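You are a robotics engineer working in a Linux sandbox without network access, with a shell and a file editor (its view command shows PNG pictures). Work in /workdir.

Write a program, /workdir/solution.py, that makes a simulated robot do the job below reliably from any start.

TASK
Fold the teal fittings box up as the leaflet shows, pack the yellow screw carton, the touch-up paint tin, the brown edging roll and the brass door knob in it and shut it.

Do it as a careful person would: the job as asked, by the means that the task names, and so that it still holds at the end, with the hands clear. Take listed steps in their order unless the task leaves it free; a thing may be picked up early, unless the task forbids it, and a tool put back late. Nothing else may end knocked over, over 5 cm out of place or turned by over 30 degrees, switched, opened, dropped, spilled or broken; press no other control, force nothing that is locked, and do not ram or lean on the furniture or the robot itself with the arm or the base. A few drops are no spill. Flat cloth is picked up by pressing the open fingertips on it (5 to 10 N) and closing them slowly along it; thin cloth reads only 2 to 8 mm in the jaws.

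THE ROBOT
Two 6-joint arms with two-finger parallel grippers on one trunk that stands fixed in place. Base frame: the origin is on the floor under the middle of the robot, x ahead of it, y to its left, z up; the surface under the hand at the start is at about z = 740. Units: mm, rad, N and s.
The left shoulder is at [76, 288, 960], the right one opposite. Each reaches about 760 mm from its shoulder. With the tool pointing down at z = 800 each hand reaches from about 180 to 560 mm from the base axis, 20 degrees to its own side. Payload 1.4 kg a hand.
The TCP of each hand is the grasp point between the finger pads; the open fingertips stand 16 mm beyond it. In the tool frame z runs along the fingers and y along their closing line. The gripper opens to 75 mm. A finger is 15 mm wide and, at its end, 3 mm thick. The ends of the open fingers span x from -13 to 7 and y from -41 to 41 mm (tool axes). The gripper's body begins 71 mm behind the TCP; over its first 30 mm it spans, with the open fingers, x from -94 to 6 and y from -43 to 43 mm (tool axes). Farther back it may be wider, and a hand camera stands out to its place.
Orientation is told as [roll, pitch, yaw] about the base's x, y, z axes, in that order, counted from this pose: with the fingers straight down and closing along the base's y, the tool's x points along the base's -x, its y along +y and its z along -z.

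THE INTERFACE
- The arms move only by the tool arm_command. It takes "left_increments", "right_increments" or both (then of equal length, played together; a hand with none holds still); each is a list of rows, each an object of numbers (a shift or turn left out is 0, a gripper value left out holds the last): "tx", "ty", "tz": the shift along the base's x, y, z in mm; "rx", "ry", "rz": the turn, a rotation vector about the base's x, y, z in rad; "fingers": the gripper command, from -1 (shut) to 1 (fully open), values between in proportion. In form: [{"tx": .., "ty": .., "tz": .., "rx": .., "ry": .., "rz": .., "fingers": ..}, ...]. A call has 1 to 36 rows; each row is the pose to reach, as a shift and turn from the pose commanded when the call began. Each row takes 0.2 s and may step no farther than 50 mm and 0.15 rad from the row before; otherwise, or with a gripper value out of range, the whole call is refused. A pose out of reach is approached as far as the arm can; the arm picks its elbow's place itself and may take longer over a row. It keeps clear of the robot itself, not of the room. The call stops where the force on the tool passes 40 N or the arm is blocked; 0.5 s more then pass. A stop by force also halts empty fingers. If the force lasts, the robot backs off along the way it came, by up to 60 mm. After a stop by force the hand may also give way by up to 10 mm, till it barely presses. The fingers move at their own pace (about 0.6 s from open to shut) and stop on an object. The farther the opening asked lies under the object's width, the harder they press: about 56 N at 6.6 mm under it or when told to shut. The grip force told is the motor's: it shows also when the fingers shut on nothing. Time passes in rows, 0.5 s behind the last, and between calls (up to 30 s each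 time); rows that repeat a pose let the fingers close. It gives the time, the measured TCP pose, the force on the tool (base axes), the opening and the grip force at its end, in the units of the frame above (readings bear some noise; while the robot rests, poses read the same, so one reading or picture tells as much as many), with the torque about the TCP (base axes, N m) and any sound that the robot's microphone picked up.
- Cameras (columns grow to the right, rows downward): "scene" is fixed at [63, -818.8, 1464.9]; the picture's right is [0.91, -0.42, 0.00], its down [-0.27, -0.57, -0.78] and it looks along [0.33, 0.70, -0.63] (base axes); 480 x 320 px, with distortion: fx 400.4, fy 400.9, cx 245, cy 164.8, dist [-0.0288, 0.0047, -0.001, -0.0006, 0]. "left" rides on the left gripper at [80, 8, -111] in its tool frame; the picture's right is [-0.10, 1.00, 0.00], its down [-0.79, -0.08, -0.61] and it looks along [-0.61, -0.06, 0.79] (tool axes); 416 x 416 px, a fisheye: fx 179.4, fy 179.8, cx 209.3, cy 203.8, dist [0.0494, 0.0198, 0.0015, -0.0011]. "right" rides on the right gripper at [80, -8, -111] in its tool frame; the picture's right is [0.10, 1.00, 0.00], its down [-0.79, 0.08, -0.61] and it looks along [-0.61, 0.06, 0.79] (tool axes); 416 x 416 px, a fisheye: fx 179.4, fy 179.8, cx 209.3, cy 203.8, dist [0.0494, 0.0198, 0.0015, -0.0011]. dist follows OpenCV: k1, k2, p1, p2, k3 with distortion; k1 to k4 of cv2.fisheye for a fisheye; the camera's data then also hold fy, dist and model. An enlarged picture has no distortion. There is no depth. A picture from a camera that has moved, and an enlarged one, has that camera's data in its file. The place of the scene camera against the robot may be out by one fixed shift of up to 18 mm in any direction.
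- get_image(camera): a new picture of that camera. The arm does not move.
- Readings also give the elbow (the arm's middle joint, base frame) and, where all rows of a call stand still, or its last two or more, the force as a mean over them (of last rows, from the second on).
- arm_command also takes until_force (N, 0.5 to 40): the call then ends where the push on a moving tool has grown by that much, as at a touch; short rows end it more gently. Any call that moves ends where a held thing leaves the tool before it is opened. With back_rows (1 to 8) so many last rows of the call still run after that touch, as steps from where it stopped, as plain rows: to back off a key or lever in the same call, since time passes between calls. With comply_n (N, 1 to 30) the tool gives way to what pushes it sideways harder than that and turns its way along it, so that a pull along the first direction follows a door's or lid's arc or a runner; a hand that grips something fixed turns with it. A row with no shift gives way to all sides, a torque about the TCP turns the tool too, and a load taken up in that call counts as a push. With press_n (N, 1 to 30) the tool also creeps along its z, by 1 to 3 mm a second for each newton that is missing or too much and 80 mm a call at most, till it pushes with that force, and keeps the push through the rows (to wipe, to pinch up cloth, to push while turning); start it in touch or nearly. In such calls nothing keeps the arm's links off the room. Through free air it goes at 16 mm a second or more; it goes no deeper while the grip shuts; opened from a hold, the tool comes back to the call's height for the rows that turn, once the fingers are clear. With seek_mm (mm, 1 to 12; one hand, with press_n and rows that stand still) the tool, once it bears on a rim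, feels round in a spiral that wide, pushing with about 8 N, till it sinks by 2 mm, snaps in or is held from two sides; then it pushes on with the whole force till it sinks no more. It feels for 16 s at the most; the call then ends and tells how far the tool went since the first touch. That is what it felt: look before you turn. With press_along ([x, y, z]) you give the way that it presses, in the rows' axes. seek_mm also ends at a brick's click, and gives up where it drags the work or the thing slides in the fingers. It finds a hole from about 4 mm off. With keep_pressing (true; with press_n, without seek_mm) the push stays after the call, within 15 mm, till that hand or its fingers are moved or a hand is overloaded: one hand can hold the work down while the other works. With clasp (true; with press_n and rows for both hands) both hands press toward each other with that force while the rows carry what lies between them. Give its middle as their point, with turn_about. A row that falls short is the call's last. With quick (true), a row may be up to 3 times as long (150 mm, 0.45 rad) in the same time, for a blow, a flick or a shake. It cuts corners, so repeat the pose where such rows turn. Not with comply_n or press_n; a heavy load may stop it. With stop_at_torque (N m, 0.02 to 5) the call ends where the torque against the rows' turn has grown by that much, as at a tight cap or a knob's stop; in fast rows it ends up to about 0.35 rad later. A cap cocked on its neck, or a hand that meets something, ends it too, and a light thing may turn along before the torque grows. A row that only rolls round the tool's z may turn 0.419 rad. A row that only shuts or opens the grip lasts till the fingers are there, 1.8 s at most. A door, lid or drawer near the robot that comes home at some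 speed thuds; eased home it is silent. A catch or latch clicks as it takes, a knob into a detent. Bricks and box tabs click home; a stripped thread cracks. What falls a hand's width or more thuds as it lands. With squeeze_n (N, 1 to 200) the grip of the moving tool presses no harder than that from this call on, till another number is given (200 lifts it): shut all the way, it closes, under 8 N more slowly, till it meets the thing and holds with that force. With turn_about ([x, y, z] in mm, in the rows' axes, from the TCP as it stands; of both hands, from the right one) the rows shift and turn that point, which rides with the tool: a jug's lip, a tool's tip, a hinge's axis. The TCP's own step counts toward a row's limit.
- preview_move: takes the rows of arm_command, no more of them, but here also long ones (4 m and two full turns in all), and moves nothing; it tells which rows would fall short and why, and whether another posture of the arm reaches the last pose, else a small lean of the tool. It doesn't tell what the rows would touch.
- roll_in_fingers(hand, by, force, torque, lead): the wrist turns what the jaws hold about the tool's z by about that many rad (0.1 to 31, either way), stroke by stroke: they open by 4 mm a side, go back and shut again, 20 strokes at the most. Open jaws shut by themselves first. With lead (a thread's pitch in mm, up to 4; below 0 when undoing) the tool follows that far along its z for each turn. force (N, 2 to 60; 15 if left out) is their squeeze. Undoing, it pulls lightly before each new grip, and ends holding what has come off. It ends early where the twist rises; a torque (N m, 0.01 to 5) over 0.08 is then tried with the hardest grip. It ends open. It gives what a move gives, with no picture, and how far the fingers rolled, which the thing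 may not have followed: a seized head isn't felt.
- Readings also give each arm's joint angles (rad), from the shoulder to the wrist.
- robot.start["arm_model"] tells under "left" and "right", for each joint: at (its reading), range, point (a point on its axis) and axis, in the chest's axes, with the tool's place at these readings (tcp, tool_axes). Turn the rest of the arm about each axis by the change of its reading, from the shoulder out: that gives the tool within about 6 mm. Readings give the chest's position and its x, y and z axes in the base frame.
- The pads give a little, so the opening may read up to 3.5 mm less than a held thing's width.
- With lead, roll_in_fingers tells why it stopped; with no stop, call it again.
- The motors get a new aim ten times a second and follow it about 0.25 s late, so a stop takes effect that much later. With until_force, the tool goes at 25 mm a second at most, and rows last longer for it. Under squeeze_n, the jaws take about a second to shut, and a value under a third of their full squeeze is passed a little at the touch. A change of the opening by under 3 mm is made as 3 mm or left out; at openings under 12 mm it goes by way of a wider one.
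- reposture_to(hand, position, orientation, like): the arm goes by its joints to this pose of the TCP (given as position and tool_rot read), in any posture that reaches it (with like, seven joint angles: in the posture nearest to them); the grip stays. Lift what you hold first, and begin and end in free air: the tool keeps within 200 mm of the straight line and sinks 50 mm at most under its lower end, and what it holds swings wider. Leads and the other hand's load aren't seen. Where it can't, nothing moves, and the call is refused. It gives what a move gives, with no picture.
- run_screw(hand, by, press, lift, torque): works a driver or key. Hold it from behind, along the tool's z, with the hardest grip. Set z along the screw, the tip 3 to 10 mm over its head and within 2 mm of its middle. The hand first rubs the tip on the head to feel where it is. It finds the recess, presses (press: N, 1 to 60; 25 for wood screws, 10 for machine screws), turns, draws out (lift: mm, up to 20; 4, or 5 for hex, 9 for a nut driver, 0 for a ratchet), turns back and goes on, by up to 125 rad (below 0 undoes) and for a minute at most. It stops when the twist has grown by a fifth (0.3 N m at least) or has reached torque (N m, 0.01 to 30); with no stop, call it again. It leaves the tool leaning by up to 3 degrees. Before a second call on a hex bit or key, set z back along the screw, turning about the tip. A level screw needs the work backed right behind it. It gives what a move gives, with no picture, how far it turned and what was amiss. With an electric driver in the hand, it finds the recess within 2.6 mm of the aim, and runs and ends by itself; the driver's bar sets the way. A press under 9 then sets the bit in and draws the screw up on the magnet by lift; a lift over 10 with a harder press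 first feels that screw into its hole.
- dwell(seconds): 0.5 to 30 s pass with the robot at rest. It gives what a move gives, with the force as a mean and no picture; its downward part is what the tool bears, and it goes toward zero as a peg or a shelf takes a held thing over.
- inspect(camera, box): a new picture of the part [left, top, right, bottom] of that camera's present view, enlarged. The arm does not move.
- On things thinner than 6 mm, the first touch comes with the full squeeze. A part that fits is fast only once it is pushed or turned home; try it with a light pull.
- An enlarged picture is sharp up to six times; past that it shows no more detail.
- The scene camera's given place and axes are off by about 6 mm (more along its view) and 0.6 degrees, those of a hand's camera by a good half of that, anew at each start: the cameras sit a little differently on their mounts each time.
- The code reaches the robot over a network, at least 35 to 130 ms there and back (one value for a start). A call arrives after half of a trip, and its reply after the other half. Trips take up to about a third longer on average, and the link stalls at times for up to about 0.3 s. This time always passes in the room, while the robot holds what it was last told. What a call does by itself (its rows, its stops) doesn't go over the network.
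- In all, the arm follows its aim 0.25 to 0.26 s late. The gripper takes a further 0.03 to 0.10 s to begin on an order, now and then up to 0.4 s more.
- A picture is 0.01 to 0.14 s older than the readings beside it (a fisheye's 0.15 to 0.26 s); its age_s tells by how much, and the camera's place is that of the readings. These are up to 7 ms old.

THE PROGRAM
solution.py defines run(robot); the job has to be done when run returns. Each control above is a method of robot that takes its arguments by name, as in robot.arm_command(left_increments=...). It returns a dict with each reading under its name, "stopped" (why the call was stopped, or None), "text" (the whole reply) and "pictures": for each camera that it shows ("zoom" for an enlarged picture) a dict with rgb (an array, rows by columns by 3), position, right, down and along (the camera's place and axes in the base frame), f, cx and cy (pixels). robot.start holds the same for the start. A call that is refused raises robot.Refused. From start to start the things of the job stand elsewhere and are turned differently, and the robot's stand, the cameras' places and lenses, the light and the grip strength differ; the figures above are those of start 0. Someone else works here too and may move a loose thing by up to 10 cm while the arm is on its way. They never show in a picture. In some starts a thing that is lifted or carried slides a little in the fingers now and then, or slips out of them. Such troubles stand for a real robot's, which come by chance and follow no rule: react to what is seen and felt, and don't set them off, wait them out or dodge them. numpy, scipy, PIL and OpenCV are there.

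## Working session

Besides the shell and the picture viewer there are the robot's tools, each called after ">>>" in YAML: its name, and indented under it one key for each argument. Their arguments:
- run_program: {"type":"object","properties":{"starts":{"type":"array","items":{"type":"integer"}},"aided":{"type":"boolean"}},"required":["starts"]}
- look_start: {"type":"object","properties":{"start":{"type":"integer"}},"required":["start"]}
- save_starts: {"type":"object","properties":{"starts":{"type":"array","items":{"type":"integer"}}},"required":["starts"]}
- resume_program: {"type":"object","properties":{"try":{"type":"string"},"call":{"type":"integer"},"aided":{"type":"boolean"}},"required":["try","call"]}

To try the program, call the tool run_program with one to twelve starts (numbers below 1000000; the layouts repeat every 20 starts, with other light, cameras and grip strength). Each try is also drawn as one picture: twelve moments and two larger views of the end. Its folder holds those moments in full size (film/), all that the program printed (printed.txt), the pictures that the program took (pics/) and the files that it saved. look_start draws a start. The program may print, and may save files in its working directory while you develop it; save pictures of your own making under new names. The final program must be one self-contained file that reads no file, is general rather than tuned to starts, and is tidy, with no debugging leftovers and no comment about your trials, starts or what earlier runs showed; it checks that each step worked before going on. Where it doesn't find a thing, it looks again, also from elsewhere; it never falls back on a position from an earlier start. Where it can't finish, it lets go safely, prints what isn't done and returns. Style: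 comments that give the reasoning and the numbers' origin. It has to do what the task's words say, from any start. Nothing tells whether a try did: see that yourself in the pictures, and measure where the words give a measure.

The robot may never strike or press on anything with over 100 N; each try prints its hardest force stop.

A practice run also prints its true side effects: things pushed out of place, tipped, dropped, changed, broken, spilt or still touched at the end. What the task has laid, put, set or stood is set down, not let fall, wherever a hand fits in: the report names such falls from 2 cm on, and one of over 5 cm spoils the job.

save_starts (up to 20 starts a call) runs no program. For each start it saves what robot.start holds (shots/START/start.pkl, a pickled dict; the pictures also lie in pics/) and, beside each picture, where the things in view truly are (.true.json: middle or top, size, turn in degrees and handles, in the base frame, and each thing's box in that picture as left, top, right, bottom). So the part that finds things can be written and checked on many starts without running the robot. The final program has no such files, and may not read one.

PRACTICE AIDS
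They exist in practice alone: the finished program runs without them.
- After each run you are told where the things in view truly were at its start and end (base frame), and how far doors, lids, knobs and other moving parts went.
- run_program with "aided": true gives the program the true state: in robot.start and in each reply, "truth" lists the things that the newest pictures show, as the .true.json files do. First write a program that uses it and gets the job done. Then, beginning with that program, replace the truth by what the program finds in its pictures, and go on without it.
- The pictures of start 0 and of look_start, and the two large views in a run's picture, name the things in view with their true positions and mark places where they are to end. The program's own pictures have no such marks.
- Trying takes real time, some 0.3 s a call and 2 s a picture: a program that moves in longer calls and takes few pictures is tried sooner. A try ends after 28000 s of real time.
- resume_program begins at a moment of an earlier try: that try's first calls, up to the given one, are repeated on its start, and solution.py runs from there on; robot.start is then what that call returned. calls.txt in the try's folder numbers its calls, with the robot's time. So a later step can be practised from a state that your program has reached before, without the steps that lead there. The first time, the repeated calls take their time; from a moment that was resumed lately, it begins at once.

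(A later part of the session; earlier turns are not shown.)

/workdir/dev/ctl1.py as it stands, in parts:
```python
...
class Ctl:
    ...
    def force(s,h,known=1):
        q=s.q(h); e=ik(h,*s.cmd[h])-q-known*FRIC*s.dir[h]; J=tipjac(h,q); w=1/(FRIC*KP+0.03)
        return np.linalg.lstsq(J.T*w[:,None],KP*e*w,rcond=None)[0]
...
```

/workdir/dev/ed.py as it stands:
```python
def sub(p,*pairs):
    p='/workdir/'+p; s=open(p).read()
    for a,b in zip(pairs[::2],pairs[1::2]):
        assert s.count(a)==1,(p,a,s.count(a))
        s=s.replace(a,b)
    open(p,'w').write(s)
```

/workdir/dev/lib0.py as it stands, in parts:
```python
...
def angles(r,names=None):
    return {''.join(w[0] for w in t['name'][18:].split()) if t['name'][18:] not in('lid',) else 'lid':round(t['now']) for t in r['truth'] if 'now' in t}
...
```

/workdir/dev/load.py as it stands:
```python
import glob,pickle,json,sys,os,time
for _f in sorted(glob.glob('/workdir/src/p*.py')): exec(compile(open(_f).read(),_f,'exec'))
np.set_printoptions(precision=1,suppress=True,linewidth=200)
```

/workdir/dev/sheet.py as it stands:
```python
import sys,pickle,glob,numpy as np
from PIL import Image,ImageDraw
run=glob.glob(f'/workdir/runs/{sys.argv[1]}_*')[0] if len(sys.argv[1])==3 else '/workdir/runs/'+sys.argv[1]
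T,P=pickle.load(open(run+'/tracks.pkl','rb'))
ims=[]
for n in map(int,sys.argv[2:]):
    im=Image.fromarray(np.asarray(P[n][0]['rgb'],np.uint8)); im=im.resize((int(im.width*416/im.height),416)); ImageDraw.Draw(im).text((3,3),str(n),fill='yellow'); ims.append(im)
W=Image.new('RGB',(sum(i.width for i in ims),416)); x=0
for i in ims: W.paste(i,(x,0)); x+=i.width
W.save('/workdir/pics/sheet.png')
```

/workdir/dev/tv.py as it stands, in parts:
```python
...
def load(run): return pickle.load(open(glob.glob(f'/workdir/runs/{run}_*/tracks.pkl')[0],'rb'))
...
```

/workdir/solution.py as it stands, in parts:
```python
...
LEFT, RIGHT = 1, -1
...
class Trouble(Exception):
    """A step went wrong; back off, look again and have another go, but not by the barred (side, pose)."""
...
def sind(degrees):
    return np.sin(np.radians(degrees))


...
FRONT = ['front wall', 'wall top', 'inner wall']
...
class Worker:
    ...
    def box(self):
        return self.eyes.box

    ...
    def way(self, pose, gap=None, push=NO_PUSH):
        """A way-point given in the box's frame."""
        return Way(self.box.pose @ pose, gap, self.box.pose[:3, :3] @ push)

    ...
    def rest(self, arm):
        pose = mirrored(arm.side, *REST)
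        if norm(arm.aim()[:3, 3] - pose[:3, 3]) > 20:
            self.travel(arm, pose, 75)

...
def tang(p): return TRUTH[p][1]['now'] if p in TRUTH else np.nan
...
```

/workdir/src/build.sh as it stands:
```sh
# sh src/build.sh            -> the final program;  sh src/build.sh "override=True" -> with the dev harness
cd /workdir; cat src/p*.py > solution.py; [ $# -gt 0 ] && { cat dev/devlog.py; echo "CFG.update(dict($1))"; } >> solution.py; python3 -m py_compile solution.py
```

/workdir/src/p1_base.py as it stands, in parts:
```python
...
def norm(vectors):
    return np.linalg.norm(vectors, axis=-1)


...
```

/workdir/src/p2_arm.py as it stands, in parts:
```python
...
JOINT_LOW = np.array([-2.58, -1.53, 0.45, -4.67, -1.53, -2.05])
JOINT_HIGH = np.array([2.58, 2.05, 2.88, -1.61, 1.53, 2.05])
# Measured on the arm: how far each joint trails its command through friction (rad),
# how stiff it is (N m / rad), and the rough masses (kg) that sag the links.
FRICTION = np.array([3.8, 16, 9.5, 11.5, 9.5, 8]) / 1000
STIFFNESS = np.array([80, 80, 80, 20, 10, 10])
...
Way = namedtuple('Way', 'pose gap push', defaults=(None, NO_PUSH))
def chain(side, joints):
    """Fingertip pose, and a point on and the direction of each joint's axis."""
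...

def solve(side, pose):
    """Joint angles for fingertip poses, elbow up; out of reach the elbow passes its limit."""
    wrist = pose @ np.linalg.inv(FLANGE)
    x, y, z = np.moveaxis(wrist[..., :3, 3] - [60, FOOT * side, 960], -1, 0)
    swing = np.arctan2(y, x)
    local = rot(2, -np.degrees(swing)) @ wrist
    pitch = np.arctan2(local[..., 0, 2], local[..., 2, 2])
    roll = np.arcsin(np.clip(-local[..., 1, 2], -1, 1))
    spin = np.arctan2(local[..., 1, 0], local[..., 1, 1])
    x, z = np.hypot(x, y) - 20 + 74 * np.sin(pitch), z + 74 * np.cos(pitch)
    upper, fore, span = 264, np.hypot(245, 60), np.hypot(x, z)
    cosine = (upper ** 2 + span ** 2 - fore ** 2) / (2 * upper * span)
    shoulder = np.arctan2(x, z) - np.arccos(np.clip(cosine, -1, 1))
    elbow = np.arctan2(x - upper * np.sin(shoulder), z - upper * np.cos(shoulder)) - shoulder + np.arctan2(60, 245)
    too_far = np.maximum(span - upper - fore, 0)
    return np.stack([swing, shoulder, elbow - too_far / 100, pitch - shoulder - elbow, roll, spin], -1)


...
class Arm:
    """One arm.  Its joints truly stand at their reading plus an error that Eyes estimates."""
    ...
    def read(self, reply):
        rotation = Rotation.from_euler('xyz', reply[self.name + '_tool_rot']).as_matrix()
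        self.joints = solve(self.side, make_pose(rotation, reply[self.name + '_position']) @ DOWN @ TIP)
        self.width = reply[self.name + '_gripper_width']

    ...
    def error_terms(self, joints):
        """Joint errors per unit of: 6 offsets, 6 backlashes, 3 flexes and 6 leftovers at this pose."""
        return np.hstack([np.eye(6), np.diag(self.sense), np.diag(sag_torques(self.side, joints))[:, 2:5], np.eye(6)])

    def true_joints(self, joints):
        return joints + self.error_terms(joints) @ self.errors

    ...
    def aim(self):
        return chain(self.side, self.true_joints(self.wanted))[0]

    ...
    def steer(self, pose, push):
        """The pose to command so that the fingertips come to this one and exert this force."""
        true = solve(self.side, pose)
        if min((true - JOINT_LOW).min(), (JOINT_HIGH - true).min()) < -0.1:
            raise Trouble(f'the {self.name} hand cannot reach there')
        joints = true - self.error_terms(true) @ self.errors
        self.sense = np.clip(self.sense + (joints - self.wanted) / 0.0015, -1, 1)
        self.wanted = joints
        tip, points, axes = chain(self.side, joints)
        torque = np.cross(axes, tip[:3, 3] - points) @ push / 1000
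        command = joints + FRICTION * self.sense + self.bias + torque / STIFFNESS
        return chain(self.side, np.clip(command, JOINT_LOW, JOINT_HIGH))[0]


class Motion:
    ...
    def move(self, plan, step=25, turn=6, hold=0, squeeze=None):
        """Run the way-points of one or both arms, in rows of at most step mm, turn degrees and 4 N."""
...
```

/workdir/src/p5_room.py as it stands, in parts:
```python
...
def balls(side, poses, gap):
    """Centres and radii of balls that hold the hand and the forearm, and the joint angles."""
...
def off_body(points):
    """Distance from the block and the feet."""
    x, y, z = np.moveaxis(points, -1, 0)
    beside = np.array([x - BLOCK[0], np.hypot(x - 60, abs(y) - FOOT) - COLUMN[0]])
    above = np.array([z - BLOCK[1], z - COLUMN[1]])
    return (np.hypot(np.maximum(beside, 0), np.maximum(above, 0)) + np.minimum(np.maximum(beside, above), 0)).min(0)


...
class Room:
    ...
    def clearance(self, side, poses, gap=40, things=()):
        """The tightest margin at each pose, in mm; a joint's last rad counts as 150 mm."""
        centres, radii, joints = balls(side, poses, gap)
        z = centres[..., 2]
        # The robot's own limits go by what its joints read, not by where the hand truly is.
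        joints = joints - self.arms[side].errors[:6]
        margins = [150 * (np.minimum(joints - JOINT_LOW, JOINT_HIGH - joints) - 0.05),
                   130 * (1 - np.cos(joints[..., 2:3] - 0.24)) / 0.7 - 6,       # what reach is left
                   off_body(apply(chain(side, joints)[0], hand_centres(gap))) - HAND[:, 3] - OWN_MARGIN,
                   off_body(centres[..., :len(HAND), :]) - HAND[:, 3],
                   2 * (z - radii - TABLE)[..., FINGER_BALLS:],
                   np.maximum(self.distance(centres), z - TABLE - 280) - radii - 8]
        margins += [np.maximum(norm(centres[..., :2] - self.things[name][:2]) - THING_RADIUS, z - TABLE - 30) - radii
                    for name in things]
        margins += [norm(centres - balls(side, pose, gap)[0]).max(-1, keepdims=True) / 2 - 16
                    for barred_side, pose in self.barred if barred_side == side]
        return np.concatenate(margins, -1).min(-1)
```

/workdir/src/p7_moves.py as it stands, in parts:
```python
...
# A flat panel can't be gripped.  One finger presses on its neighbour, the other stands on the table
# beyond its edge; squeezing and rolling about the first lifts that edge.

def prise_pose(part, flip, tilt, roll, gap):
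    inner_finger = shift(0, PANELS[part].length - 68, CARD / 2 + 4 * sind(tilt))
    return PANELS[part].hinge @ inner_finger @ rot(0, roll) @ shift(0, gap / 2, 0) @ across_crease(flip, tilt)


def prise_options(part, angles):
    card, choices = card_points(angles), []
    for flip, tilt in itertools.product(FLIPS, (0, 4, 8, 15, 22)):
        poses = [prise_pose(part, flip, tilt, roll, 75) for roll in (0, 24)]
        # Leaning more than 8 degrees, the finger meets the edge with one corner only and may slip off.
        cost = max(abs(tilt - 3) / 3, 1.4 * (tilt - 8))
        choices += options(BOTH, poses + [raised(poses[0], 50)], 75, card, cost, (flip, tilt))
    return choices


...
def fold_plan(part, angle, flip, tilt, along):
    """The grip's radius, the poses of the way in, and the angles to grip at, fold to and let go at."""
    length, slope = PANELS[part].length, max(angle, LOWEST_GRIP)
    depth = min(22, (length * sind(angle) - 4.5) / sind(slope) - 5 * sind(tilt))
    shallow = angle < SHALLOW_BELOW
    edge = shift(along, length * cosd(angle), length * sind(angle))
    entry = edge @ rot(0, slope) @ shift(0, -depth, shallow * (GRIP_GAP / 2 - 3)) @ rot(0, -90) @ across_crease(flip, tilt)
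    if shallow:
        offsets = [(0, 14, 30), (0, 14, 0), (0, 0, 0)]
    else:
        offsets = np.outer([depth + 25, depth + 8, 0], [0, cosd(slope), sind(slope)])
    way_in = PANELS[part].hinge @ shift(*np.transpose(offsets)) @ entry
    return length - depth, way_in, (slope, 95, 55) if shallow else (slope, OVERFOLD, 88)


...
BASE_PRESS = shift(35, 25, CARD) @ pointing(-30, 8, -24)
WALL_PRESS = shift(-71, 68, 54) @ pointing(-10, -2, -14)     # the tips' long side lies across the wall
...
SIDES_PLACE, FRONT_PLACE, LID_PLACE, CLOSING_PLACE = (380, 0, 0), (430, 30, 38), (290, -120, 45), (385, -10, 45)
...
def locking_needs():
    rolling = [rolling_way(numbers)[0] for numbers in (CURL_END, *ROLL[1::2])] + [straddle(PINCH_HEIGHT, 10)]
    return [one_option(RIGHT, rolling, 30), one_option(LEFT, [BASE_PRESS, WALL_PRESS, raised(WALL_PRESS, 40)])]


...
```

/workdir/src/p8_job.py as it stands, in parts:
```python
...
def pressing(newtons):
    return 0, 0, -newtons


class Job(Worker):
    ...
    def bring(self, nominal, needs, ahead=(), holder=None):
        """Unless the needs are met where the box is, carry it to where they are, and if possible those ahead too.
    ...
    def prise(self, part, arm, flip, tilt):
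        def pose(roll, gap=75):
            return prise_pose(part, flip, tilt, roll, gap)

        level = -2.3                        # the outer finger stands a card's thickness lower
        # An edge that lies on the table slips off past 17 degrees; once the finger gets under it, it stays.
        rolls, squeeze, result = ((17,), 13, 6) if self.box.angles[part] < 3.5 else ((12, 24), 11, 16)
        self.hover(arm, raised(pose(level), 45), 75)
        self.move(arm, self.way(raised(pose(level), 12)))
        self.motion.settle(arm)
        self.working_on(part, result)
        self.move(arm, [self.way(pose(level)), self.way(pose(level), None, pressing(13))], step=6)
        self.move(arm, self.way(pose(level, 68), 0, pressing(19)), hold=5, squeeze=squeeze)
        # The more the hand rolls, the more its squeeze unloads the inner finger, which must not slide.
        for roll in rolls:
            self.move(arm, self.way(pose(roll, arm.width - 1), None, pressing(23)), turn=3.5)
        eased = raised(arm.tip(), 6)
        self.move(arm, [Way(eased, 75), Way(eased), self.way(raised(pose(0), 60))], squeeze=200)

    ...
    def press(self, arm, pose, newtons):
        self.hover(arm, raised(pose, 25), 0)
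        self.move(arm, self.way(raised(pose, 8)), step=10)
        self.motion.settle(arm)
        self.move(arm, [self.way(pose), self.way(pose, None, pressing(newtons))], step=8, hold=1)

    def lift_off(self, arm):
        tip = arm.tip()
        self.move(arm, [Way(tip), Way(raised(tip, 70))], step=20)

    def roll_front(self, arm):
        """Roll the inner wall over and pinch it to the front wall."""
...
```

```bash
cd /workdir; grep -v "travel<travel\|settle" runs/066_start2/full.txt | sed -n 18,175p | cut -c1-165 | grep -v "TROUBLE folding the right"; tail -22 runs/066_start2/full.txt | cut -c1-165 | head -20
```

```text
328 roll_front<lock_front<form_front r -71,-66,16 lag 2,0,-2 F 2,-1,2 w17.1 fw90.5 wt42.2 iw124.5
329 roll_front<lock_front<form_front l 34,25,3 lag 1,0,-0 F 1,1,16 w0.0 fw90.6 wt56.1 iw122.8
329 roll_front<lock_front<form_front r -73,-66,16 lag -1,0,-2 F -6,4,-1 w8.7 fw90.6 wt56.1 iw122.8
330 lock_front<form_front<stepped l 34,25,3 lag 1,0,-0 F 0,1,16 w0.0 fw90.6 wt58.2 iw121.2
330 lock_front<form_front<stepped r -73,-66,16 lag -1,-0,-2 F -1,2,-2 w8.7 fw90.6 wt58.2 iw121.2
331 lift_off<lock_front<form_front l 35,26,72 lag -0,-1,2 F 1,-1,-3 w0.0 fw90.6 wt58.8 iw120.6
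333 see glance<hover<press OK 61,4 at 424,65,47 by 1,-1,-0 err -7,3,1
334 press<lock_front<form_front l -73,68,62 lag -1,-1,-1 F -1,-1,1 w0.0 fw90.5 wt59.0 iw120.4
335 press<lock_front<form_front l -71,68,54 lag -4,5,-4 F -1,-0,26 w0.0 fw90.5 wt59.8 iw119.7
336 lock_front<form_front<stepped l -71,68,54 lag -4,5,-5 F 0,-1,25 w0.0 fw89.5 wt70.8 iw102.8
336 lock_front<form_front<stepped r -73,-65,16 lag 1,-1,-2 F -0,1,-0 w14.4 fw89.5 wt70.8 iw102.8
337 lock_front<form_front<stepped l -71,68,54 lag -3,5,-5 F -0,-1,27 w0.0 fw90.3 wt69.0 iw109.4
337 lock_front<form_front<stepped r -73,-65,16 lag 0,-1,-1 F 3,-0,-0 w9.5 fw90.3 wt69.0 iw109.4
338 lift_off<lock_front<form_front l -74,73,119 lag -2,-1,1 F 1,1,-3 w0.0 fw90.0 wt70.4 iw109.7
340 see glance<hover<press OK 65,4 at 424,64,47 by 0,-1,0 err -8,2,1 wt 55/70.3* iw 122/109.8*
341 press<lock_front<form_front l -69,68,62 lag -0,1,-2 F -0,0,3 w0.0 fw90.0 wt70.3 iw109.8
343 press<lock_front<form_front l -71,68,54 lag -1,5,-6 F -1,-0,25 w0.0 fw90.0 wt70.3 iw109.8
344 lock_front<form_front<stepped l -71,68,54 lag -2,5,-6 F -1,0,26 w0.0 fw89.7 wt70.1 iw108.0
344 lock_front<form_front<stepped r -73,-64,16 lag -1,-1,-1 F 0,0,-1 w14.8 fw89.7 wt70.1 iw108.0
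345 lock_front<form_front<stepped l -71,68,54 lag -1,5,-6 F -1,0,26 w0.0 fw90.1 wt70.8 iw109.3
345 lock_front<form_front<stepped r -73,-64,16 lag -0,-1,-1 F 3,0,-1 w8.7 fw90.1 wt70.8 iw109.3
346 lift_off<lock_front<form_front l -72,73,117 lag -2,1,-1 F 1,-0,-2 w0.0 fw89.9 wt70.8 iw109.3
348 see glance<hover<press OK 64,2 at 424,64,47 by 0,0,0 err -8,2,1 wt 55/70.7* iw 122/109.4*
349 press<lock_front<form_front l -68,68,62 lag -1,0,-2 F 1,-2,2 w0.0 fw90.0 wt70.6 iw109.5
352 press<lock_front<form_front l -68,68,54 lag -2,9,-7 F -1,2,26 w0.0 fw90.0 wt70.6 iw109.5
353 lock_front<form_front<stepped l -68,68,54 lag -2,8,-7 F -0,2,26 w0.0 fw89.7 wt70.1 iw108.1
353 lock_front<form_front<stepped r -73,-64,16 lag -0,-2,-1 F 1,0,-0 w14.8 fw89.7 wt70.1 iw108.1
354 lock_front<form_front<stepped l -68,68,54 lag -2,8,-7 F -0,2,25 w0.0 fw90.1 wt70.7 iw109.5
354 lock_front<form_front<stepped r -73,-64,16 lag -0,-2,-1 F 2,-0,0 w8.7 fw90.1 wt70.7 iw109.5
355 lift_off<lock_front<form_front l -70,77,117 lag 1,-1,2 F 1,-2,-3 w0.0 fw90.0 wt70.4 iw109.7
357 see glance<hover<press OK 63,0 at 425,63,47 by 1,-1,0 err -7,1,1 wt 55/70.3* iw 122/109.8*
358 press<lock_front<form_front l -74,68,62 lag 1,1,-2 F 1,1,2 w0.0 fw90.0 wt70.3 iw109.8
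360 press<lock_front<form_front l -74,68,54 lag -0,6,-6 F 1,2,26 w0.0 fw90.0 wt70.3 iw109.8
361 lock_front<form_front<stepped l -74,68,54 lag -0,6,-6 F 0,0,28 w0.0 fw89.8 wt70.0 iw108.1
361 lock_front<form_front<stepped r -74,-63,16 lag -0,-2,-1 F 1,-1,-0 w14.8 fw89.8 wt70.0 iw108.1
362 lock_front<form_front<stepped l -74,68,54 lag -0,6,-6 F -0,-0,27 w0.0 fw89.8 wt70.0 iw108.0
362 lock_front<form_front<stepped r -74,-63,86 lag -1,-2,-2 F 5,-1,-2 w29.6 fw89.8 wt70.0 iw108.0
363 lift_off<lock_front<form_front l -75,75,118 lag -1,1,0 F 0,-0,-3 w0.0 fw52.2 wt40.0 iw70.0
366 see look<lock_front<form_front OK 448,0 at 424,65,47 by -1,1,-0 err -9,2,1 fw 52/52.2 wt 38/40.0 iw 71/70.0
366 -- locking the front wall 659.1
369 see glance<hover<take_hold OK 195,0 at 427,63,47 by 3,-1,-0 err -6,0,1
370 take_hold<bring<lock_front l 0,98,27 lag -3,0,-2 F -2,1,2 w39.9 
371 grip_card<take_hold<bring l -0,98,27 lag -2,1,-3 F -1,1,2 w2.3 
372 bring<lock_front<form_front l -7,72,27 lag 1,8,-4 F 1,4,2 w2.3 
375 see look<bring<lock_front OK 335,4 at 426,38,38 by -4,8,0 err -9,1,1
376 let_go<travel<hover l -17,93,83 lag -0,0,0 F 1,0,-4 w74.9 
378 see glance<hover<press OK 101,1 at 426,37,38 by -0,-1,-0 err -10,2,1
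379 press<lock_front<form_front l 36,26,11 lag -2,1,-1 F 1,-0,2 w0.0 
380 press<lock_front<form_front l 35,25,3 lag -1,2,-1 F -0,1,16 w0.0 
382 see glance<hover<roll_front OK 232,0 at 427,38,39 by 2,1,0 err -9,3,2
383 roll_front<lock_front<form_front l 33,25,3 lag -1,2,-1 F -0,2,16 w0.0 
383 roll_front<lock_front<form_front r -92,-63,44 lag 2,-2,3 F -4,-0,4 w39.9 
384 roll_front<lock_front<form_front l 33,25,3 lag -1,2,-1 F 1,2,16 w0.0 fw89.0 wt41.1 iw71.5
384 roll_front<lock_front<form_front r -57,-63,43 lag -0,-3,2 F -6,-0,0 w40.3 fw89.0 wt41.1 iw71.5
385 roll_front<lock_front<form_front l 33,25,3 lag -1,2,-1 F -0,3,16 w0.0 fw85.4 wt43.9 iw84.4
385 roll_front<lock_front<form_front r -65,-65,39 lag 2,-1,-2 F -6,2,2 w43.3 fw85.4 wt43.9 iw84.4
386 roll_front<lock_front<form_front l 33,25,3 lag -1,2,-1 F 0,3,16 w0.0 fw87.6 wt51.0 iw96.1
386 roll_front<lock_front<form_front r -66,-66,31 lag -0,-1,-10 F -0,0,3 w40.3 fw87.6 wt51.0 iw96.1
387 roll_front<lock_front<form_front l 33,25,3 lag -1,2,-1 F 0,2,16 w0.0 fw89.9 wt59.8 iw114.3
387 roll_front<lock_front<form_front r -71,-66,20 lag 0,-1,-7 F 4,-1,1 w13.3 fw89.9 wt59.8 iw114.3
388 roll_front<lock_front<form_front l 33,25,3 lag -1,2,-1 F 1,3,16 w0.0 fw90.5 wt61.3 iw118.2
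388 roll_front<lock_front<form_front r -73,-66,20 lag 0,-1,-7 F 5,0,-3 w8.7 fw90.5 wt61.3 iw118.2
389 lock_front<form_front<stepped l 33,25,3 lag -1,2,-1 F -1,3,17 w0.0 fw90.5 wt61.3 iw118.2
389 lock_front<form_front<stepped r -73,-66,20 lag 0,-1,-7 F 6,-1,-3 w8.7 fw90.5 wt61.3 iw118.2
390 lift_off<lock_front<form_front l 32,27,71 lag -2,-0,-1 F -1,0,-2 w0.0 fw90.5 wt61.3 iw118.2
392 see glance<hover<press OK 62,4 at 428,37,38 by 1,-1,-0 err -8,2,0
393 press<lock_front<form_front l -73,68,62 lag -0,-1,-2 F 0,-0,3 w0.0 fw90.5 wt61.3 iw118.2
394 press<lock_front<form_front l -71,68,54 lag -2,6,-5 F -2,0,26 w0.0 fw90.3 wt63.5 iw116.2
395 lock_front<form_front<stepped l -71,68,54 lag -2,6,-5 F -1,0,26 w0.0 fw89.7 wt70.3 iw106.0
395 lock_front<form_front<stepped r -73,-65,20 lag -0,-1,-5 F 3,-1,-2 w14.8 fw89.7 wt70.3 iw106.0
396 lock_front<form_front<stepped l -71,68,54 lag -2,6,-5 F -1,-0,26 w0.0 fw90.0 wt71.4 iw108.7
396 lock_front<form_front<stepped r -73,-65,20 lag -1,-1,-5 F 2,0,-0 w9.1 fw90.0 wt71.4 iw108.7
397 lift_off<lock_front<form_front l -73,74,118 lag 1,0,-0 F -0,1,-3 w0.0 fw89.9 wt71.5 iw108.6
399 see glance<hover<press OK 62,2 at 427,36,39 by -1,-1,0 err -9,2,1 wt 55/71.4* iw 122/108.7*
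400 press<lock_front<form_front l -70,68,62 lag 0,1,-2 F 0,0,2 w0.0 fw89.9 wt71.3 iw108.8
401 press<lock_front<form_front l -71,68,54 lag -0,7,-6 F 0,2,26 w0.0 fw89.9 wt71.6 iw108.6
402 lock_front<form_front<stepped l -71,68,54 lag 0,6,-7 F 2,2,26 w0.0 fw89.8 wt85.8 iw93.3
402 lock_front<form_front<stepped r -72,-65,20 lag 0,-2,-4 F 4,-0,-1 w14.8 fw89.8 wt85.8 iw93.3
402 !! lock_front<form_front<stepped ['heard: click, click']
402 ['heard: click, click']
403 lock_front<form_front<stepped l -71,68,54 lag 0,6,-7 F 2,2,27 w0.0 fw89.8 wt86.5 iw92.6
403 lock_front<form_front<stepped r -72,-65,90 lag -3,-2,-2 F 0,1,-2 w30.0 fw89.8 wt86.5 iw92.6
404 lift_off<lock_front<form_front l -71,74,117 lag -0,-0,0 F 2,-1,-2 w0.0 fw89.4 wt86.7 iw92.5
407 see look<lock_front<form_front OK 405,6 at 426,36,39 by -1,0,0 err -9,2,1
407 -- folding the left wing in 721.2
410 see glance<hover<take_hold OK 86,2 at 425,37,39 by -1,1,-0 err -10,3,1
411 take_hold<bring<raise_panel l -0,98,27 lag -1,-0,-1 F 1,-0,2 w39.9 
412 grip_card<take_hold<bring l -0,98,27 lag -2,-1,-1 F 1,-1,2 w2.3 
413 bring<raise_panel<stepped l -214,58,27 lag 1,-1,1 F 2,4,4 w2.3 
416 see look<bring<raise_panel OK 424,3 at 295,-113,45 by 5,7,0 err -7,4,1
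417 let_go<travel<hover l 10,102,82 lag -1,-1,-1 F -1,1,-2 w74.9 
419 see glance<hover<prise OK 105,1 at 296,-116,45 by 1,-3,-0 err -6,1,1
420 prise<raise_panel<stepped l 205,102,14 lag -0,-1,-2 F -0,-1,2 w74.9 
421 prise<raise_panel<stepped l 205,102,2 lag -1,2,-0 F -0,1,16 w74.5 lw0.7
422 prise<raise_panel<stepped l 205,98,2 lag -2,3,-1 F -1,4,20 w66.9 lw1.0
423 prise<raise_panel<stepped l 205,96,13 lag -1,-6,-5 F -0,-0,18 w44.1 lw2.3
424 prise<raise_panel<stepped l 205,102,63 lag 0,0,-0 F 1,-6,-1 w74.9 lw2.4
427 see look<raise_panel<stepped OK 467,0 at 295,-116,45 by -1,0,0 err -7,0,1 lw 2/2.4
427 -- folding the left wing in 759.5
429 see glance<hover<prise OK 121,0 at 295,-113,45 by 0,2,-0 err -7,3,1
430 prise<raise_panel<stepped l 205,102,14 lag -1,-0,-2 F 0,2,3 w74.9 
431 prise<raise_panel<stepped l 205,102,2 lag -2,1,-1 F -3,0,18 w74.9 lw2.4
432 prise<raise_panel<stepped l 207,99,2 lag -4,3,-2 F -1,5,23 w66.5 lw3.1
433 prise<raise_panel<stepped l 205,96,13 lag -2,3,-3 F 1,4,21 w60.0 lw35.2
434 prise<raise_panel<stepped l 205,102,63 lag 0,-1,1 F 1,-5,0 w74.9 lw12.4
437 see look<raise_panel<stepped OK 479,1 at 295,-115,45 by -0,-1,0 err -6,0,1 lw 12/12.4
437 -- folding the left wing in 776.7
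439 see glance<hover<prise OK 103,1 at 295,-115,45 by 0,0,-0 err -6,0,1
440 prise<raise_panel<stepped l 206,102,14 lag -1,0,-2 F -0,0,1 w74.9 
441 prise<raise_panel<stepped l 205,102,2 lag -1,1,-0 F 1,-0,17 w74.9 lw12.4
442 prise<raise_panel<stepped l 205,98,2 lag -1,2,-1 F 1,2,20 w66.1 lw12.8
443 prise<raise_panel<stepped l 205,96,10 lag -1,2,-2 F 1,2,21 w60.4 lw37.5
444 prise<raise_panel<stepped l 205,91,15 lag -1,5,-2 F 3,1,18 w51.3 lw55.4
445 prise<raise_panel<stepped l 205,102,63 lag -2,-0,-1 F 1,-7,-1 w74.9 lw23.9
448 see look<raise_panel<stepped OK 464,1 at 295,-116,45 by -1,-1,-0 err -6,0,1 lw 24/23.9
448 -- folding the left wing in 795.9
450 see glance<hover<fold OK 99,0 at 297,-117,45 by 2,-1,0 err -4,-1,1
451 fold<raise_panel<stepped l 206,126,12 lag -2,-1,-1 F -0,2,3 w26.2 
453 fold<raise_panel<stepped l 205,111,12 lag 2,9,-1 F -0,0,-0 w26.2 lw23.9
453 fold<raise_panel<stepped r -213,-230,121 lag 0,0,-2 F 1,1,0 w74.9 lw23.9
453 !! fold<raise_panel<stepped ['stopped in row 3 (left hand): the force on the tool passed its limit a']
453 ['stopped in row 3 (left hand): the force on the tool passed its limit at 40 N (the readings are from after the stop); the commanded pose is now the measured one
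453 TROUBLE folding the left wing in stopped in row 3 (left hand): the force on the tool passed its limit at 40 N (the readings are from after the stop); the command
454 release_all<recover l 207,156,53 lag -1,-0,-0 F 2,-6,-6 w46.0 lw23.9
466 see find_box<recover OK 851,2 at 295,-116,45 by -1,1,-0 err -6,0,1 lw 24/23.9
466 -- folding the left wing in 827.2
468 see glance<hover<fold OK 111,0 at 296,-115,45 by 1,0,-0 err -5,1,1
469 fold<raise_panel<stepped l 188,125,12 lag -3,3,-0 F -2,2,5 w26.2 
471 fold<raise_panel<stepped l 189,111,12 lag 3,6,-1 F 1,7,5 w26.2 lw23.9
472 grip_card<crease<fold l 189,108,20 lag 3,-6,2 F 1,-1,1 w1.9 lw46.6
472 grip_card<crease<fold r -213,-233,121 lag 1,1,-1 F -0,-0,-0 w74.9 lw46.6
472 !! grip_card<crease<fold ['stopped in row 2 (left hand): the force on the tool passed its limit a']
472 ['stopped in row 2 (left hand): the force on the tool passed its limit at 40 N (the readings are from after the stop); the commanded pose is now the measured one
472 TROUBLE folding the left wing in stopped in row 2 (left hand): the force on the tool passed its limit at 40 N (the readings are from after the stop); the command
473 release_all<recover l 192,131,55 lag -2,9,-8 F 1,-3,-3 w22.0 lw24.5
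485 see find_box<recover OK 821,1 at 302,-121,44 by 6,-6,-1 err -6,1,1 lw 25/24.5
485 -- folding the left wing in 860.0
487 see glance<hover<fold OK 98,0 at 303,-121,44 by 1,0,-0 err -5,1,1
488 fold<raise_panel<stepped l 220,125,12 lag -0,1,-0 F -2,1,3 w25.5 
489 fold<raise_panel<stepped l 221,110,12 lag 3,7,-2 F 1,7,8 w25.5 lw24.5
490 grip_card<crease<fold l 221,107,19 lag 2,-4,4 F 1,1,-3 w1.9 lw48.1
491 crease<fold<raise_panel l 221,90,25 lag 1,-4,4 F -3,8,3 w1.9 lw93.1
492 crease<fold<raise_panel l 221,105,21 lag -0,-5,3 F 1,-2,3 w1.9 lw53.9
493 let_go<crease<fold l 221,140,70 lag -1,0,0 F 2,-4,-2 w74.9 lw46.0
496 see look<raise_panel<stepped OK 469,0 at 306,-128,44 by 3,-7,-0 err -6,1,2 lw 47/46.0
496 -- folding the left wing in 874.8
499 see glance<hover<fold OK 79,0 at 306,-128,44 by 0,0,0 err -6,1,2
500 fold<raise_panel<stepped r 206,127,37 lag -1,2,-2 F 4,3,0 w25.8 
502 fold<raise_panel<stepped r 205,105,14 lag -1,4,2 F -3,1,5 w25.8 lw46.0
503 grip_card<crease<fold r 204,103,14 lag 1,-3,4 F 2,2,1 w2.3 lw48.4
504 crease<fold<raise_panel r 205,77,12 lag 2,-1,2 F 0,-1,0 w2.3 lw145.4
506 crease<fold<raise_panel r 206,93,21 lag 3,-2,1 F -5,-1,2 w1.9 lw88.1
507 let_go<crease<fold r 174,94,72 lag -1,-3,-2 F 4,-0,-1 w74.9 lw87.2
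510 see look<raise_panel<stepped OK 507,1 at 311,-127,44 by 5,1,0 err -6,1,1 lw 90/87.2
510 -- folding the right wing in 924.6
512 see glance<hover<take_hold OK 118,0 at 312,-127,44 by 1,0,0 err -5,1,1
513 take_hold<bring<raise_panel r -0,-98,27 lag -2,1,-3 F -1,-0,3 w39.9 
514 grip_card<take_hold<bring r -0,-98,27 lag -2,1,-4 F -1,-2,2 w2.3 
498 travel<travel<hover r 205,136,50 lag -1,1,-1 F -5,-2,1 w25.8 
499 see glance<hover<fold OK 79,0 at 306,-128,44 by 0,0,0 err -6,1,2
500 fold<raise_panel<stepped r 206,127,37 lag -1,2,-2 F 4,3,0 w25.8 
501 settle<fold<raise_panel r 205,127,35 lag 0,-1,1 F -4,-2,-1 w25.8 
502 fold<raise_panel<stepped r 205,105,14 lag -1,4,2 F -3,1,5 w25.8 lw46.0
503 grip_card<crease<fold r 204,103,14 lag 1,-3,4 F 2,2,1 w2.3 lw48.4
504 crease<fold<raise_panel r 205,77,12 lag 2,-1,2 F 0,-1,0 w2.3 lw145.4
506 crease<fold<raise_panel r 206,93,21 lag 3,-2,1 F -5,-1,2 w1.9 lw88.1
507 let_go<crease<fold r 174,94,72 lag -1,-3,-2 F 4,-0,-1 w74.9 lw87.2
510 see look<raise_panel<stepped OK 507,1 at 311,-127,44 by 5,1,0 err -6,1,1 lw 90/87.2
510 -- folding the right wing in 924.6
511 travel<travel<hover r -10,-100,64 lag -2,-0,-3 F -1,1,2 w39.9 
512 see glance<hover<take_hold OK 118,0 at 312,-127,44 by 1,0,0 err -5,1,1
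513 take_hold<bring<raise_panel r -0,-98,27 lag -2,1,-3 F -1,-0,3 w39.9 
514 grip_card<take_hold<bring r -0,-98,27 lag -2,1,-4 F -1,-2,2 w2.3 
515 bring<raise_panel<stepped r 48,-63,27 lag -2,-3,-3 F -4,2,2 w2.3 
518 see look<bring<raise_panel OK 435,6 at 308,-89,59 by 3,1,-1 err -6,4,1
519 let_go<travel<rest r -15,-99,83 lag 1,1,-1 F 0,1,-2 w74.9 
520 travel<travel<rest r -291,-176,120 lag 1,0,-2 F 1,4,0 w74.9 
521 travel<travel<hover l 205,-101,47 lag -0,-5,6 F 0,13,1 w74.9 
```

View /workdir/runs/066_start2/film.png

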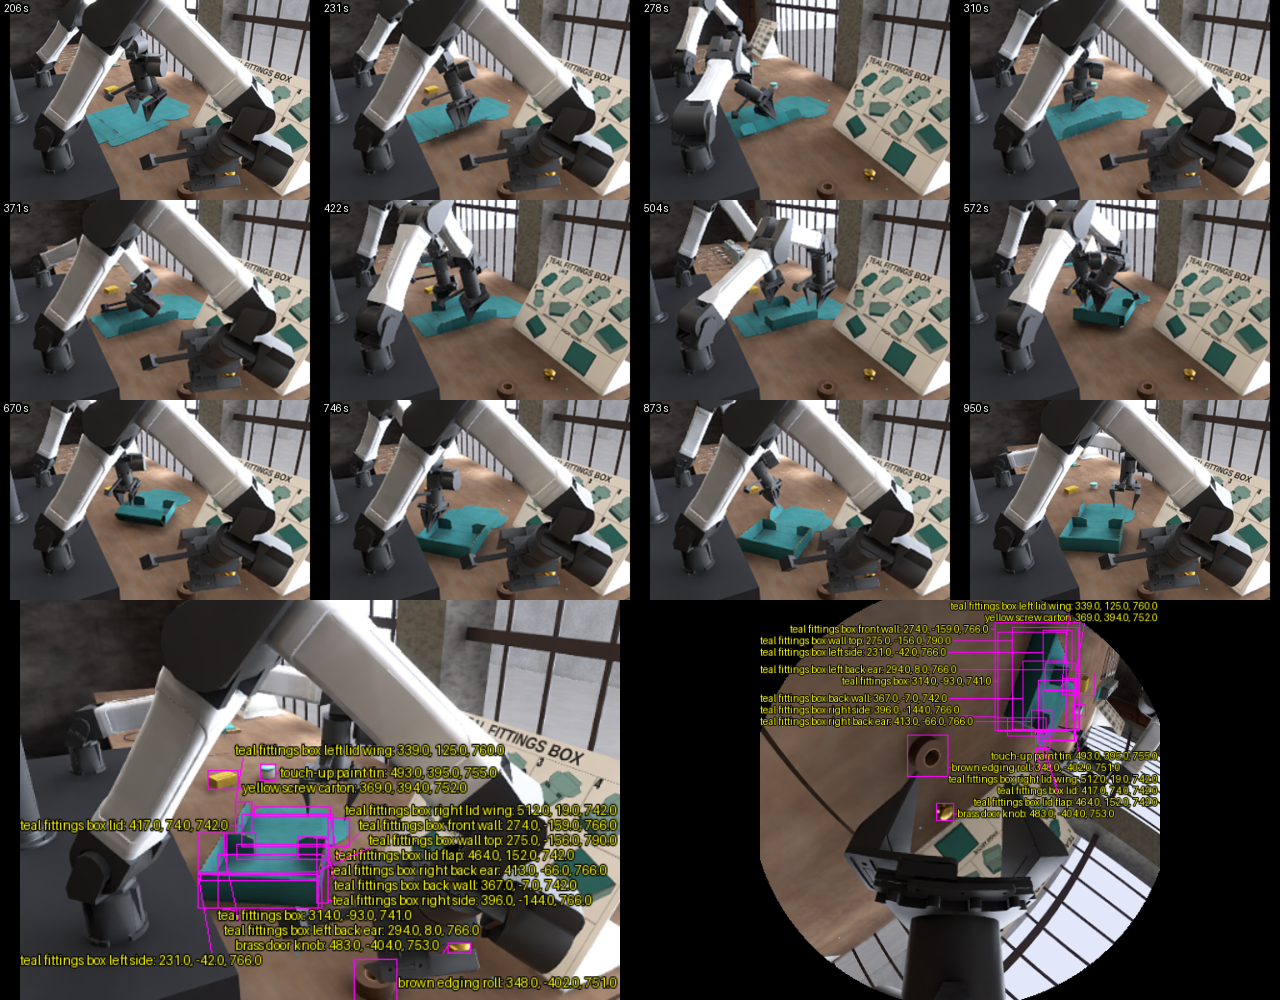

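```bash
cd /workdir; grep -A3 "^521" runs/066_start2/full.txt | cut -c1-200 | head; cat > /tmp/a.py <<'EOF'
exec(open('dev/load.py').read())
np.set_printoptions(precision=2)
JL=pickle.load(open('runs/066_start2/jl.pkl','rb'))
for r in JL:
    if r[0] in (451,452,453,469,471,472,489,490,491,521,502):
        tip,pts,ax=chain(r[2],r[4]); J=np.r_[np.cross(ax,tip[:3,3]-pts).T/1000,ax.T]
        Fm=np.linalg.inv(J.T)[:3]*(FRICTION*STIFFNESS)
        print(r[0],r[1][:12],r[2],'q',r[4],'want-q',(r[5]-r[4])*1000,'fricF',norm(Fm.T).round(1))
CK=pickle.load(open('runs/066_start2/ck.pkl','rb')); print(sorted(CK))
d=pickle.loads(CK[510][1]); print(d['arms'][1]['errors'][:6]*1000,d['arms'][-1]['errors'][:6]*1000)
EOF
python3 /tmp/a.py; ls runs/066_start2/film
```

```text
521 travel<travel<hover l 205,-101,47 lag -0,-5,6 F 0,13,1 w74.9 
522 see glance<hover<prise OK 91,0 at 318,-96,59 by 11,-7,-0 err 4,-3,1
522 TROUBLE folding the right wing in the left hand cannot reach there
451 fold<raise_p 1 q [-0.29  0.47  2.64 -3.8  -0.32  1.2 ] want-q [ 6.23 -4.6   6.01 -7.33  2.32 -2.94] fricF [1.2 7.2 3.2 1.4 0.2 0.3]
452 settle<fold< 1 q [-0.29  0.47  2.65 -3.81 -0.32  1.19] want-q [ 0.19 -0.77 -1.69  7.56 -5.17 -0.42] fricF [1.2 7.3 3.2 1.4 0.2 0.3]
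453 fold<raise_p 1 q [-0.29  0.48  2.62 -3.79 -0.32  1.21] want-q [-24.11   9.49 -28.56   8.73  11.04   0.06] fricF [1.2 7.1 3.2 1.4 0.2 0.3]
469 fold<raise_p 1 q [-0.34  0.46  2.69 -3.85 -0.29  1.23] want-q [  2.82   3.1  -10.71   2.73   4.71   1.85] fricF [1.3 7.6 3.1 1.5 0.3 0.3]
471 fold<raise_p 1 q [-0.36  0.47  2.63 -3.79 -0.28  1.25] want-q [-16.28   7.55  -5.42 -21.8    2.68   2.53] fricF [1.2 7.1 3.2 1.4 0.2 0.3]
472 grip_card<cr 1 q [-0.37  0.47  2.61 -3.82 -0.29  1.26] want-q [-11.27 -22.73   4.05  51.57  21.51   0.7 ] fricF [1.1 7.  3.2 1.3 0.2 0.2]
489 fold<raise_p 1 q [-0.25  0.52  2.49 -3.67 -0.35  1.15] want-q [-19.41   6.02  -8.8  -19.18   3.95   0.02] fricF [1.1 6.2 3.3 1.2 0.2 0.2]
490 grip_card<cr 1 q [-0.28  0.5   2.47 -3.67 -0.35  1.16] want-q [-2.19  4.93  1.   13.56  7.19 -4.15] fricF [1.  6.1 3.3 1.2 0.2 0.2]
491 crease<fold< 1 q [-0.46  0.8   1.5  -2.29  0.02  1.23] want-q [-1.06  9.61  0.89 10.01  4.66  6.39] fricF [0.7 5.1 5.  1.  0.  0.2]
502 fold<raise_p -1 q [ 1.13  0.98  1.45 -2.88 -0.78 -0.06] want-q [-9.03  2.82  0.98 -5.2   1.8  -9.88] fricF [0.6 5.2 5.2 1.1 0.1 0.2]
521 travel<trave 1 q [-0.5   1.26  0.52 -1.81  0.07  1.55] want-q [ -0.21  24.34 -25.57  28.56   2.53  -1.6 ] fricF [ 0.6 17.5 21.1  3.3  0.   0.2]
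[314, 366, 407, 427, 437, 448, 466, 485, 496, 510]
[ 10.94  -0.    -5.96  48.38   5.06 -17.12] [ 11.76   1.42 -11.16  16.85   6.42  84.52]
00_206s.png
01_231s.png
02_278s.png
03_310s.png
04_371s.png
05_422s.png
06_504s.png
07_572s.png
08_670s.png
09_746s.png
10_873s.png
11_950s.png
```

```bash
cd /workdir; cat > /tmp/a.py <<'EOF'
exec(open('dev/load.py').read())
np.set_printoptions(precision=0)
JL=pickle.load(open('runs/066_start2/jl.pkl','rb'))
CK=pickle.load(open('runs/066_start2/ck.pkl','rb')); d=pickle.loads(CK[448][1]); a=Arm(1); a.errors=d['arms'][1]['errors']
for r in JL:
    if r[0] in (453,471,489):
        a.sense=r[7]; q=a.true_joints(r[4]); tip,pts,ax=chain(1,q)
        print(r[0],'tip',tip[:3,3],'axes',np.array2string(tip[:3,:3].T,precision=2).replace('\n',''))
        if r[0]==453:
            print('pivots',pts.tolist() and np.round(pts).tolist()); c,rad,_=balls(1,tip,26)
            for i in range(len(c)): print(i,c[i],rad[i],'table %.0f body %.0f'%(c[i,2]-rad[i]-740,off_body(c[i])-rad[i]))
        print('  cmd-q',(r[6]-r[4])*1000)
EOF
python3 /tmp/a.py; python3 dev/sheet.py 066 450 468 2>&1 | tail -1; ls runs/066_start2/pics | sed -n 40,60p
```

```text
453 tip [357. 115. 752.] axes [[-0.69 -0.72  0.02] [-0.56  0.52 -0.64] [ 0.45 -0.45 -0.77]]
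pivots [[60.0, 300.0, 960.0], [79.0, 294.0, 960.0], [197.0, 260.0, 1194.0], [263.0, 241.0, 951.0], [305.0, 229.0, 891.0], [305.0, 229.0, 891.0]]
0 [346. 126. 750.] 8.0 table 2 body 178
1 [360. 112. 766.] 8.0 table 18 body 192
2 [349. 165. 773.] 12.0 table 21 body 177
3 [368. 147. 794.] 12.0 table 42 body 196
4 [328. 148. 774.] 11.0 table 23 body 157
5 [350. 129. 798.] 11.0 table 47 body 179
6 [311. 166. 796.] 12.0 table 44 body 139
7 [338. 141. 827.] 12.0 table 75 body 166
8 [365. 225. 799.] 12.0 table 47 body 193
9 [391. 201. 828.] 12.0 table 76 body 219
10 [339. 260. 818.] 12.0 table 66 body 167
11 [388. 214. 873.] 12.0 table 121 body 216
12 [277. 197. 803.] 12.0 table 51 body 105
13 [339. 140. 874.] 12.0 table 122 body 167
14 [308. 229. 810.] 12.0 table 58 body 136
15 [364. 176. 874.] 12.0 table 122 body 192
16 [321. 217. 866.] 38.0 table 88 body 123
17 [291. 247. 918.] 55.0 table 123 body 88
18 [236. 114. 857.] 22.0 table 95 body 54
19 [254. 147. 869.] 10.0 table 119 body 84
20 [271. 172. 874.] 10.0 table 124 body 102
21 [263. 241. 951.] 60.0 table 151 body 77
22 [ 246.  246. 1012.] 38.0 table 234 body 100
23 [ 230.  251. 1072.] 38.0 table 294 body 96
24 [ 213.  256. 1133.] 38.0 table 355 body 119
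25 [ 197.  260. 1194.] 38.0 table 416 body 161
  cmd-q [-24.  28. -36.  14.  19.   9.]
471 tip [349. 102. 751.] axes [[-0.7  -0.72  0.01] [-0.56  0.54 -0.63] [ 0.44 -0.45 -0.78]]
  cmd-q [-18.  26. -23. -13.  12.   9.]
489 tip [384. 118. 751.] axes [[-0.71 -0.7   0.02] [-0.56  0.54 -0.63] [ 0.43 -0.46 -0.78]]
  cmd-q [-23.  22. -18.  -8.  13.   8.]
455_right.png
456_zoom.json
456_zoom.png
459_left.json
459_left.png
464_left.json
464_left.png
465_right.json
465_right.png
466_zoom.json
466_zoom.png
469_left.json
469_left.png
475_left.json
475_left.png
476_right.json
476_right.png
477_zoom.json
477_zoom.png
479_left.json
479_left.png
```

View /workdir/runs/066_start2/film/10_873s.png

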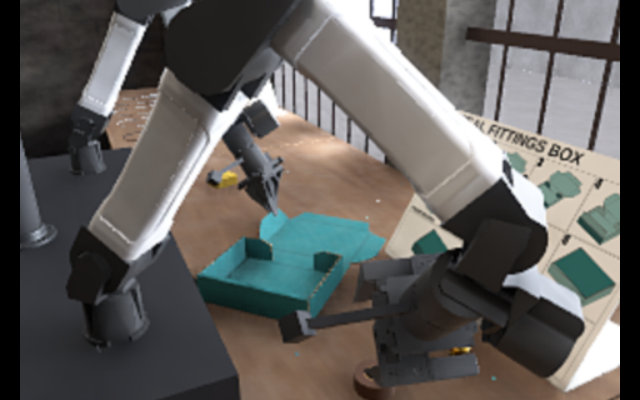

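```bash
cd /workdir
python3 - <<'EOF'
exec(open('dev/ed.py').read())
sub('src/p2_arm.py','''def solve(side, pose):
    """Joint angles for fingertip poses, elbow up; out of reach the elbow passes its limit."""
''','''def solve(side, pose, reach=np.inf):
    """Joint angles for fingertip poses, elbow up.  The wrist stops at the reach; without one the elbow passes its limit."""
''')
sub('src/p2_arm.py','''    upper, fore, span = 264, np.hypot(245, 60), np.hypot(x, z)
''','''    x, z = np.array([x, z]) * np.minimum(1, reach / np.hypot(x, z))
    upper, fore, span = 264, np.hypot(245, 60), np.hypot(x, z)
''')
sub('src/p2_arm.py','''        true = solve(self.side, pose)
        if min((true - JOINT_LOW).min(), (JOINT_HIGH - true).min()) < -0.1:
            raise Trouble(f'the {self.name} hand cannot reach there')
        joints = true - self.error_terms(true) @ self.errors
''','''        true = solve(self.side, pose, REACH)
        joints = np.clip(true - self.error_terms(true) @ self.errors, JOINT_LOW, JOINT_HIGH)
''')
sub('src/p2_arm.py','''"""The pose to command so that the fingertips come to this one and exert this force."""''',
'''"""The pose to command so that the fingertips come to this one, or as near as they can, and exert this force."""''')
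sub('src/p2_arm.py','''JOINT_HIGH = np.array([2.58, 2.05, 2.88, -1.61, 1.53, 2.05])
''','''JOINT_HIGH = np.array([2.58, 2.05, 2.88, -1.61, 1.53, 2.05])
REACH = 512                                 # from the shoulder to the wrist, with the elbow near its limit
''')
sub('src/p5_room.py','''130 * (1 - np.cos(joints[..., 2:3] - 0.24)) / 0.7 - 6,       # what reach is left''',
'''180 * (1 - np.cos(joints[..., 2:3] - 0.24)) - 13,    # a stretched arm is read least well''')
sub('src/p7_moves.py','''        # Leaning more than 8 degrees, the finger meets the edge with one corner only and may slip off.
        cost = max(abs(tilt - 3) / 3, 1.4 * (tilt - 8))
''','''        # Leaning more than 8 degrees, the finger is apt to slip off an edge that lies on the table.
        cost = abs(tilt - 5) / (2 if angles[part] < LYING_BELOW else 4)
''')
sub('src/p7_moves.py','''def prise_pose(''','''LYING_BELOW = 3.5


def prise_pose(''')
sub('src/p7_moves.py','''# beyond its edge; squeezing and rolling about the first lifts that edge.

''','''# beyond its edge; squeezing and rolling about the first lifts that edge.
''')
sub('src/p8_job.py','''if self.box.angles[part] < 3.5 else ((12, 24), 11, 16)''','''if self.box.angles[part] < LYING_BELOW else ((12, 26), 11, 17)''')
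sub('src/p7_moves.py','''for roll in (0, 24)]''','''for roll in (0, 26)]''')
sub('src/p7_moves.py','''    depth = min(22, (length * sind(angle) - 4.5) / sind(slope) - 5 * sind(tilt))
''','''    # A finger that scrapes the table jams, so part of the room under the edge is left free.
    depth = min(22, (0.7 * length * sind(angle) - 2) / sind(slope) - 5 * sind(tilt))
''')
EOF
cat > dev/xl.py <<'EOF'

def _lock(self):
    left, right = self.arms[LEFT], self.arms[RIGHT]
    def rep(tag): print(tag,*[tang(p) for p in FRONT],'w%.1f'%right.width,'Fl',LAST['r']['left_contact_force'],'clicks',self.motion.clicks)
    self.bring(FRONT_PLACE, locking_needs())
    self.rest(right)
    self.press(left, BASE_PRESS, 12)
    self.roll_front(right); rep('rolled')
    pinch=right.aim()
    self.lift_off(left)
    self.press(left, WALL_PRESS, 24); rep('pressed')
    for what,x in XP:
        if what=='open': self.move(right, Way(pinch, x), hold=2)
        if what=='shut': self.move(right, Way(pinch, 0), hold=7, squeeze=x)
        if what=='press': self.move(left, self.way(WALL_PRESS,None,pressing(x)), hold=2)
        if what=='nudge': self.move(right, Way(pinch, None, self.box.pose[:3,:3]@[x,0,0]), hold=2)
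        rep(f'{what} {x}')
        if self.motion.clicks: break
    raise Halt
Job.lock_front=_lock
EOF
cat > dev/xrun.sh <<'EOF'
cd /workdir; sh src/build.sh "override=False,resume=$2,troubles=1,verbose=False"; cat dev/$1.py >> solution.py; echo "XP=$3" >> solution.py
EOF
sh dev/xrun.sh xl "('065',314)" "[('open',15),('shut',18),('open',15),('shut',5),('shut',8),('shut',4),('shut',2),('open',15),('nudge',-3),('nudge',-6),('nudge',-9),('nudge',0),('press',29),('press',33),('shut',10),('open',15)]"
```

```text
(no output)
```

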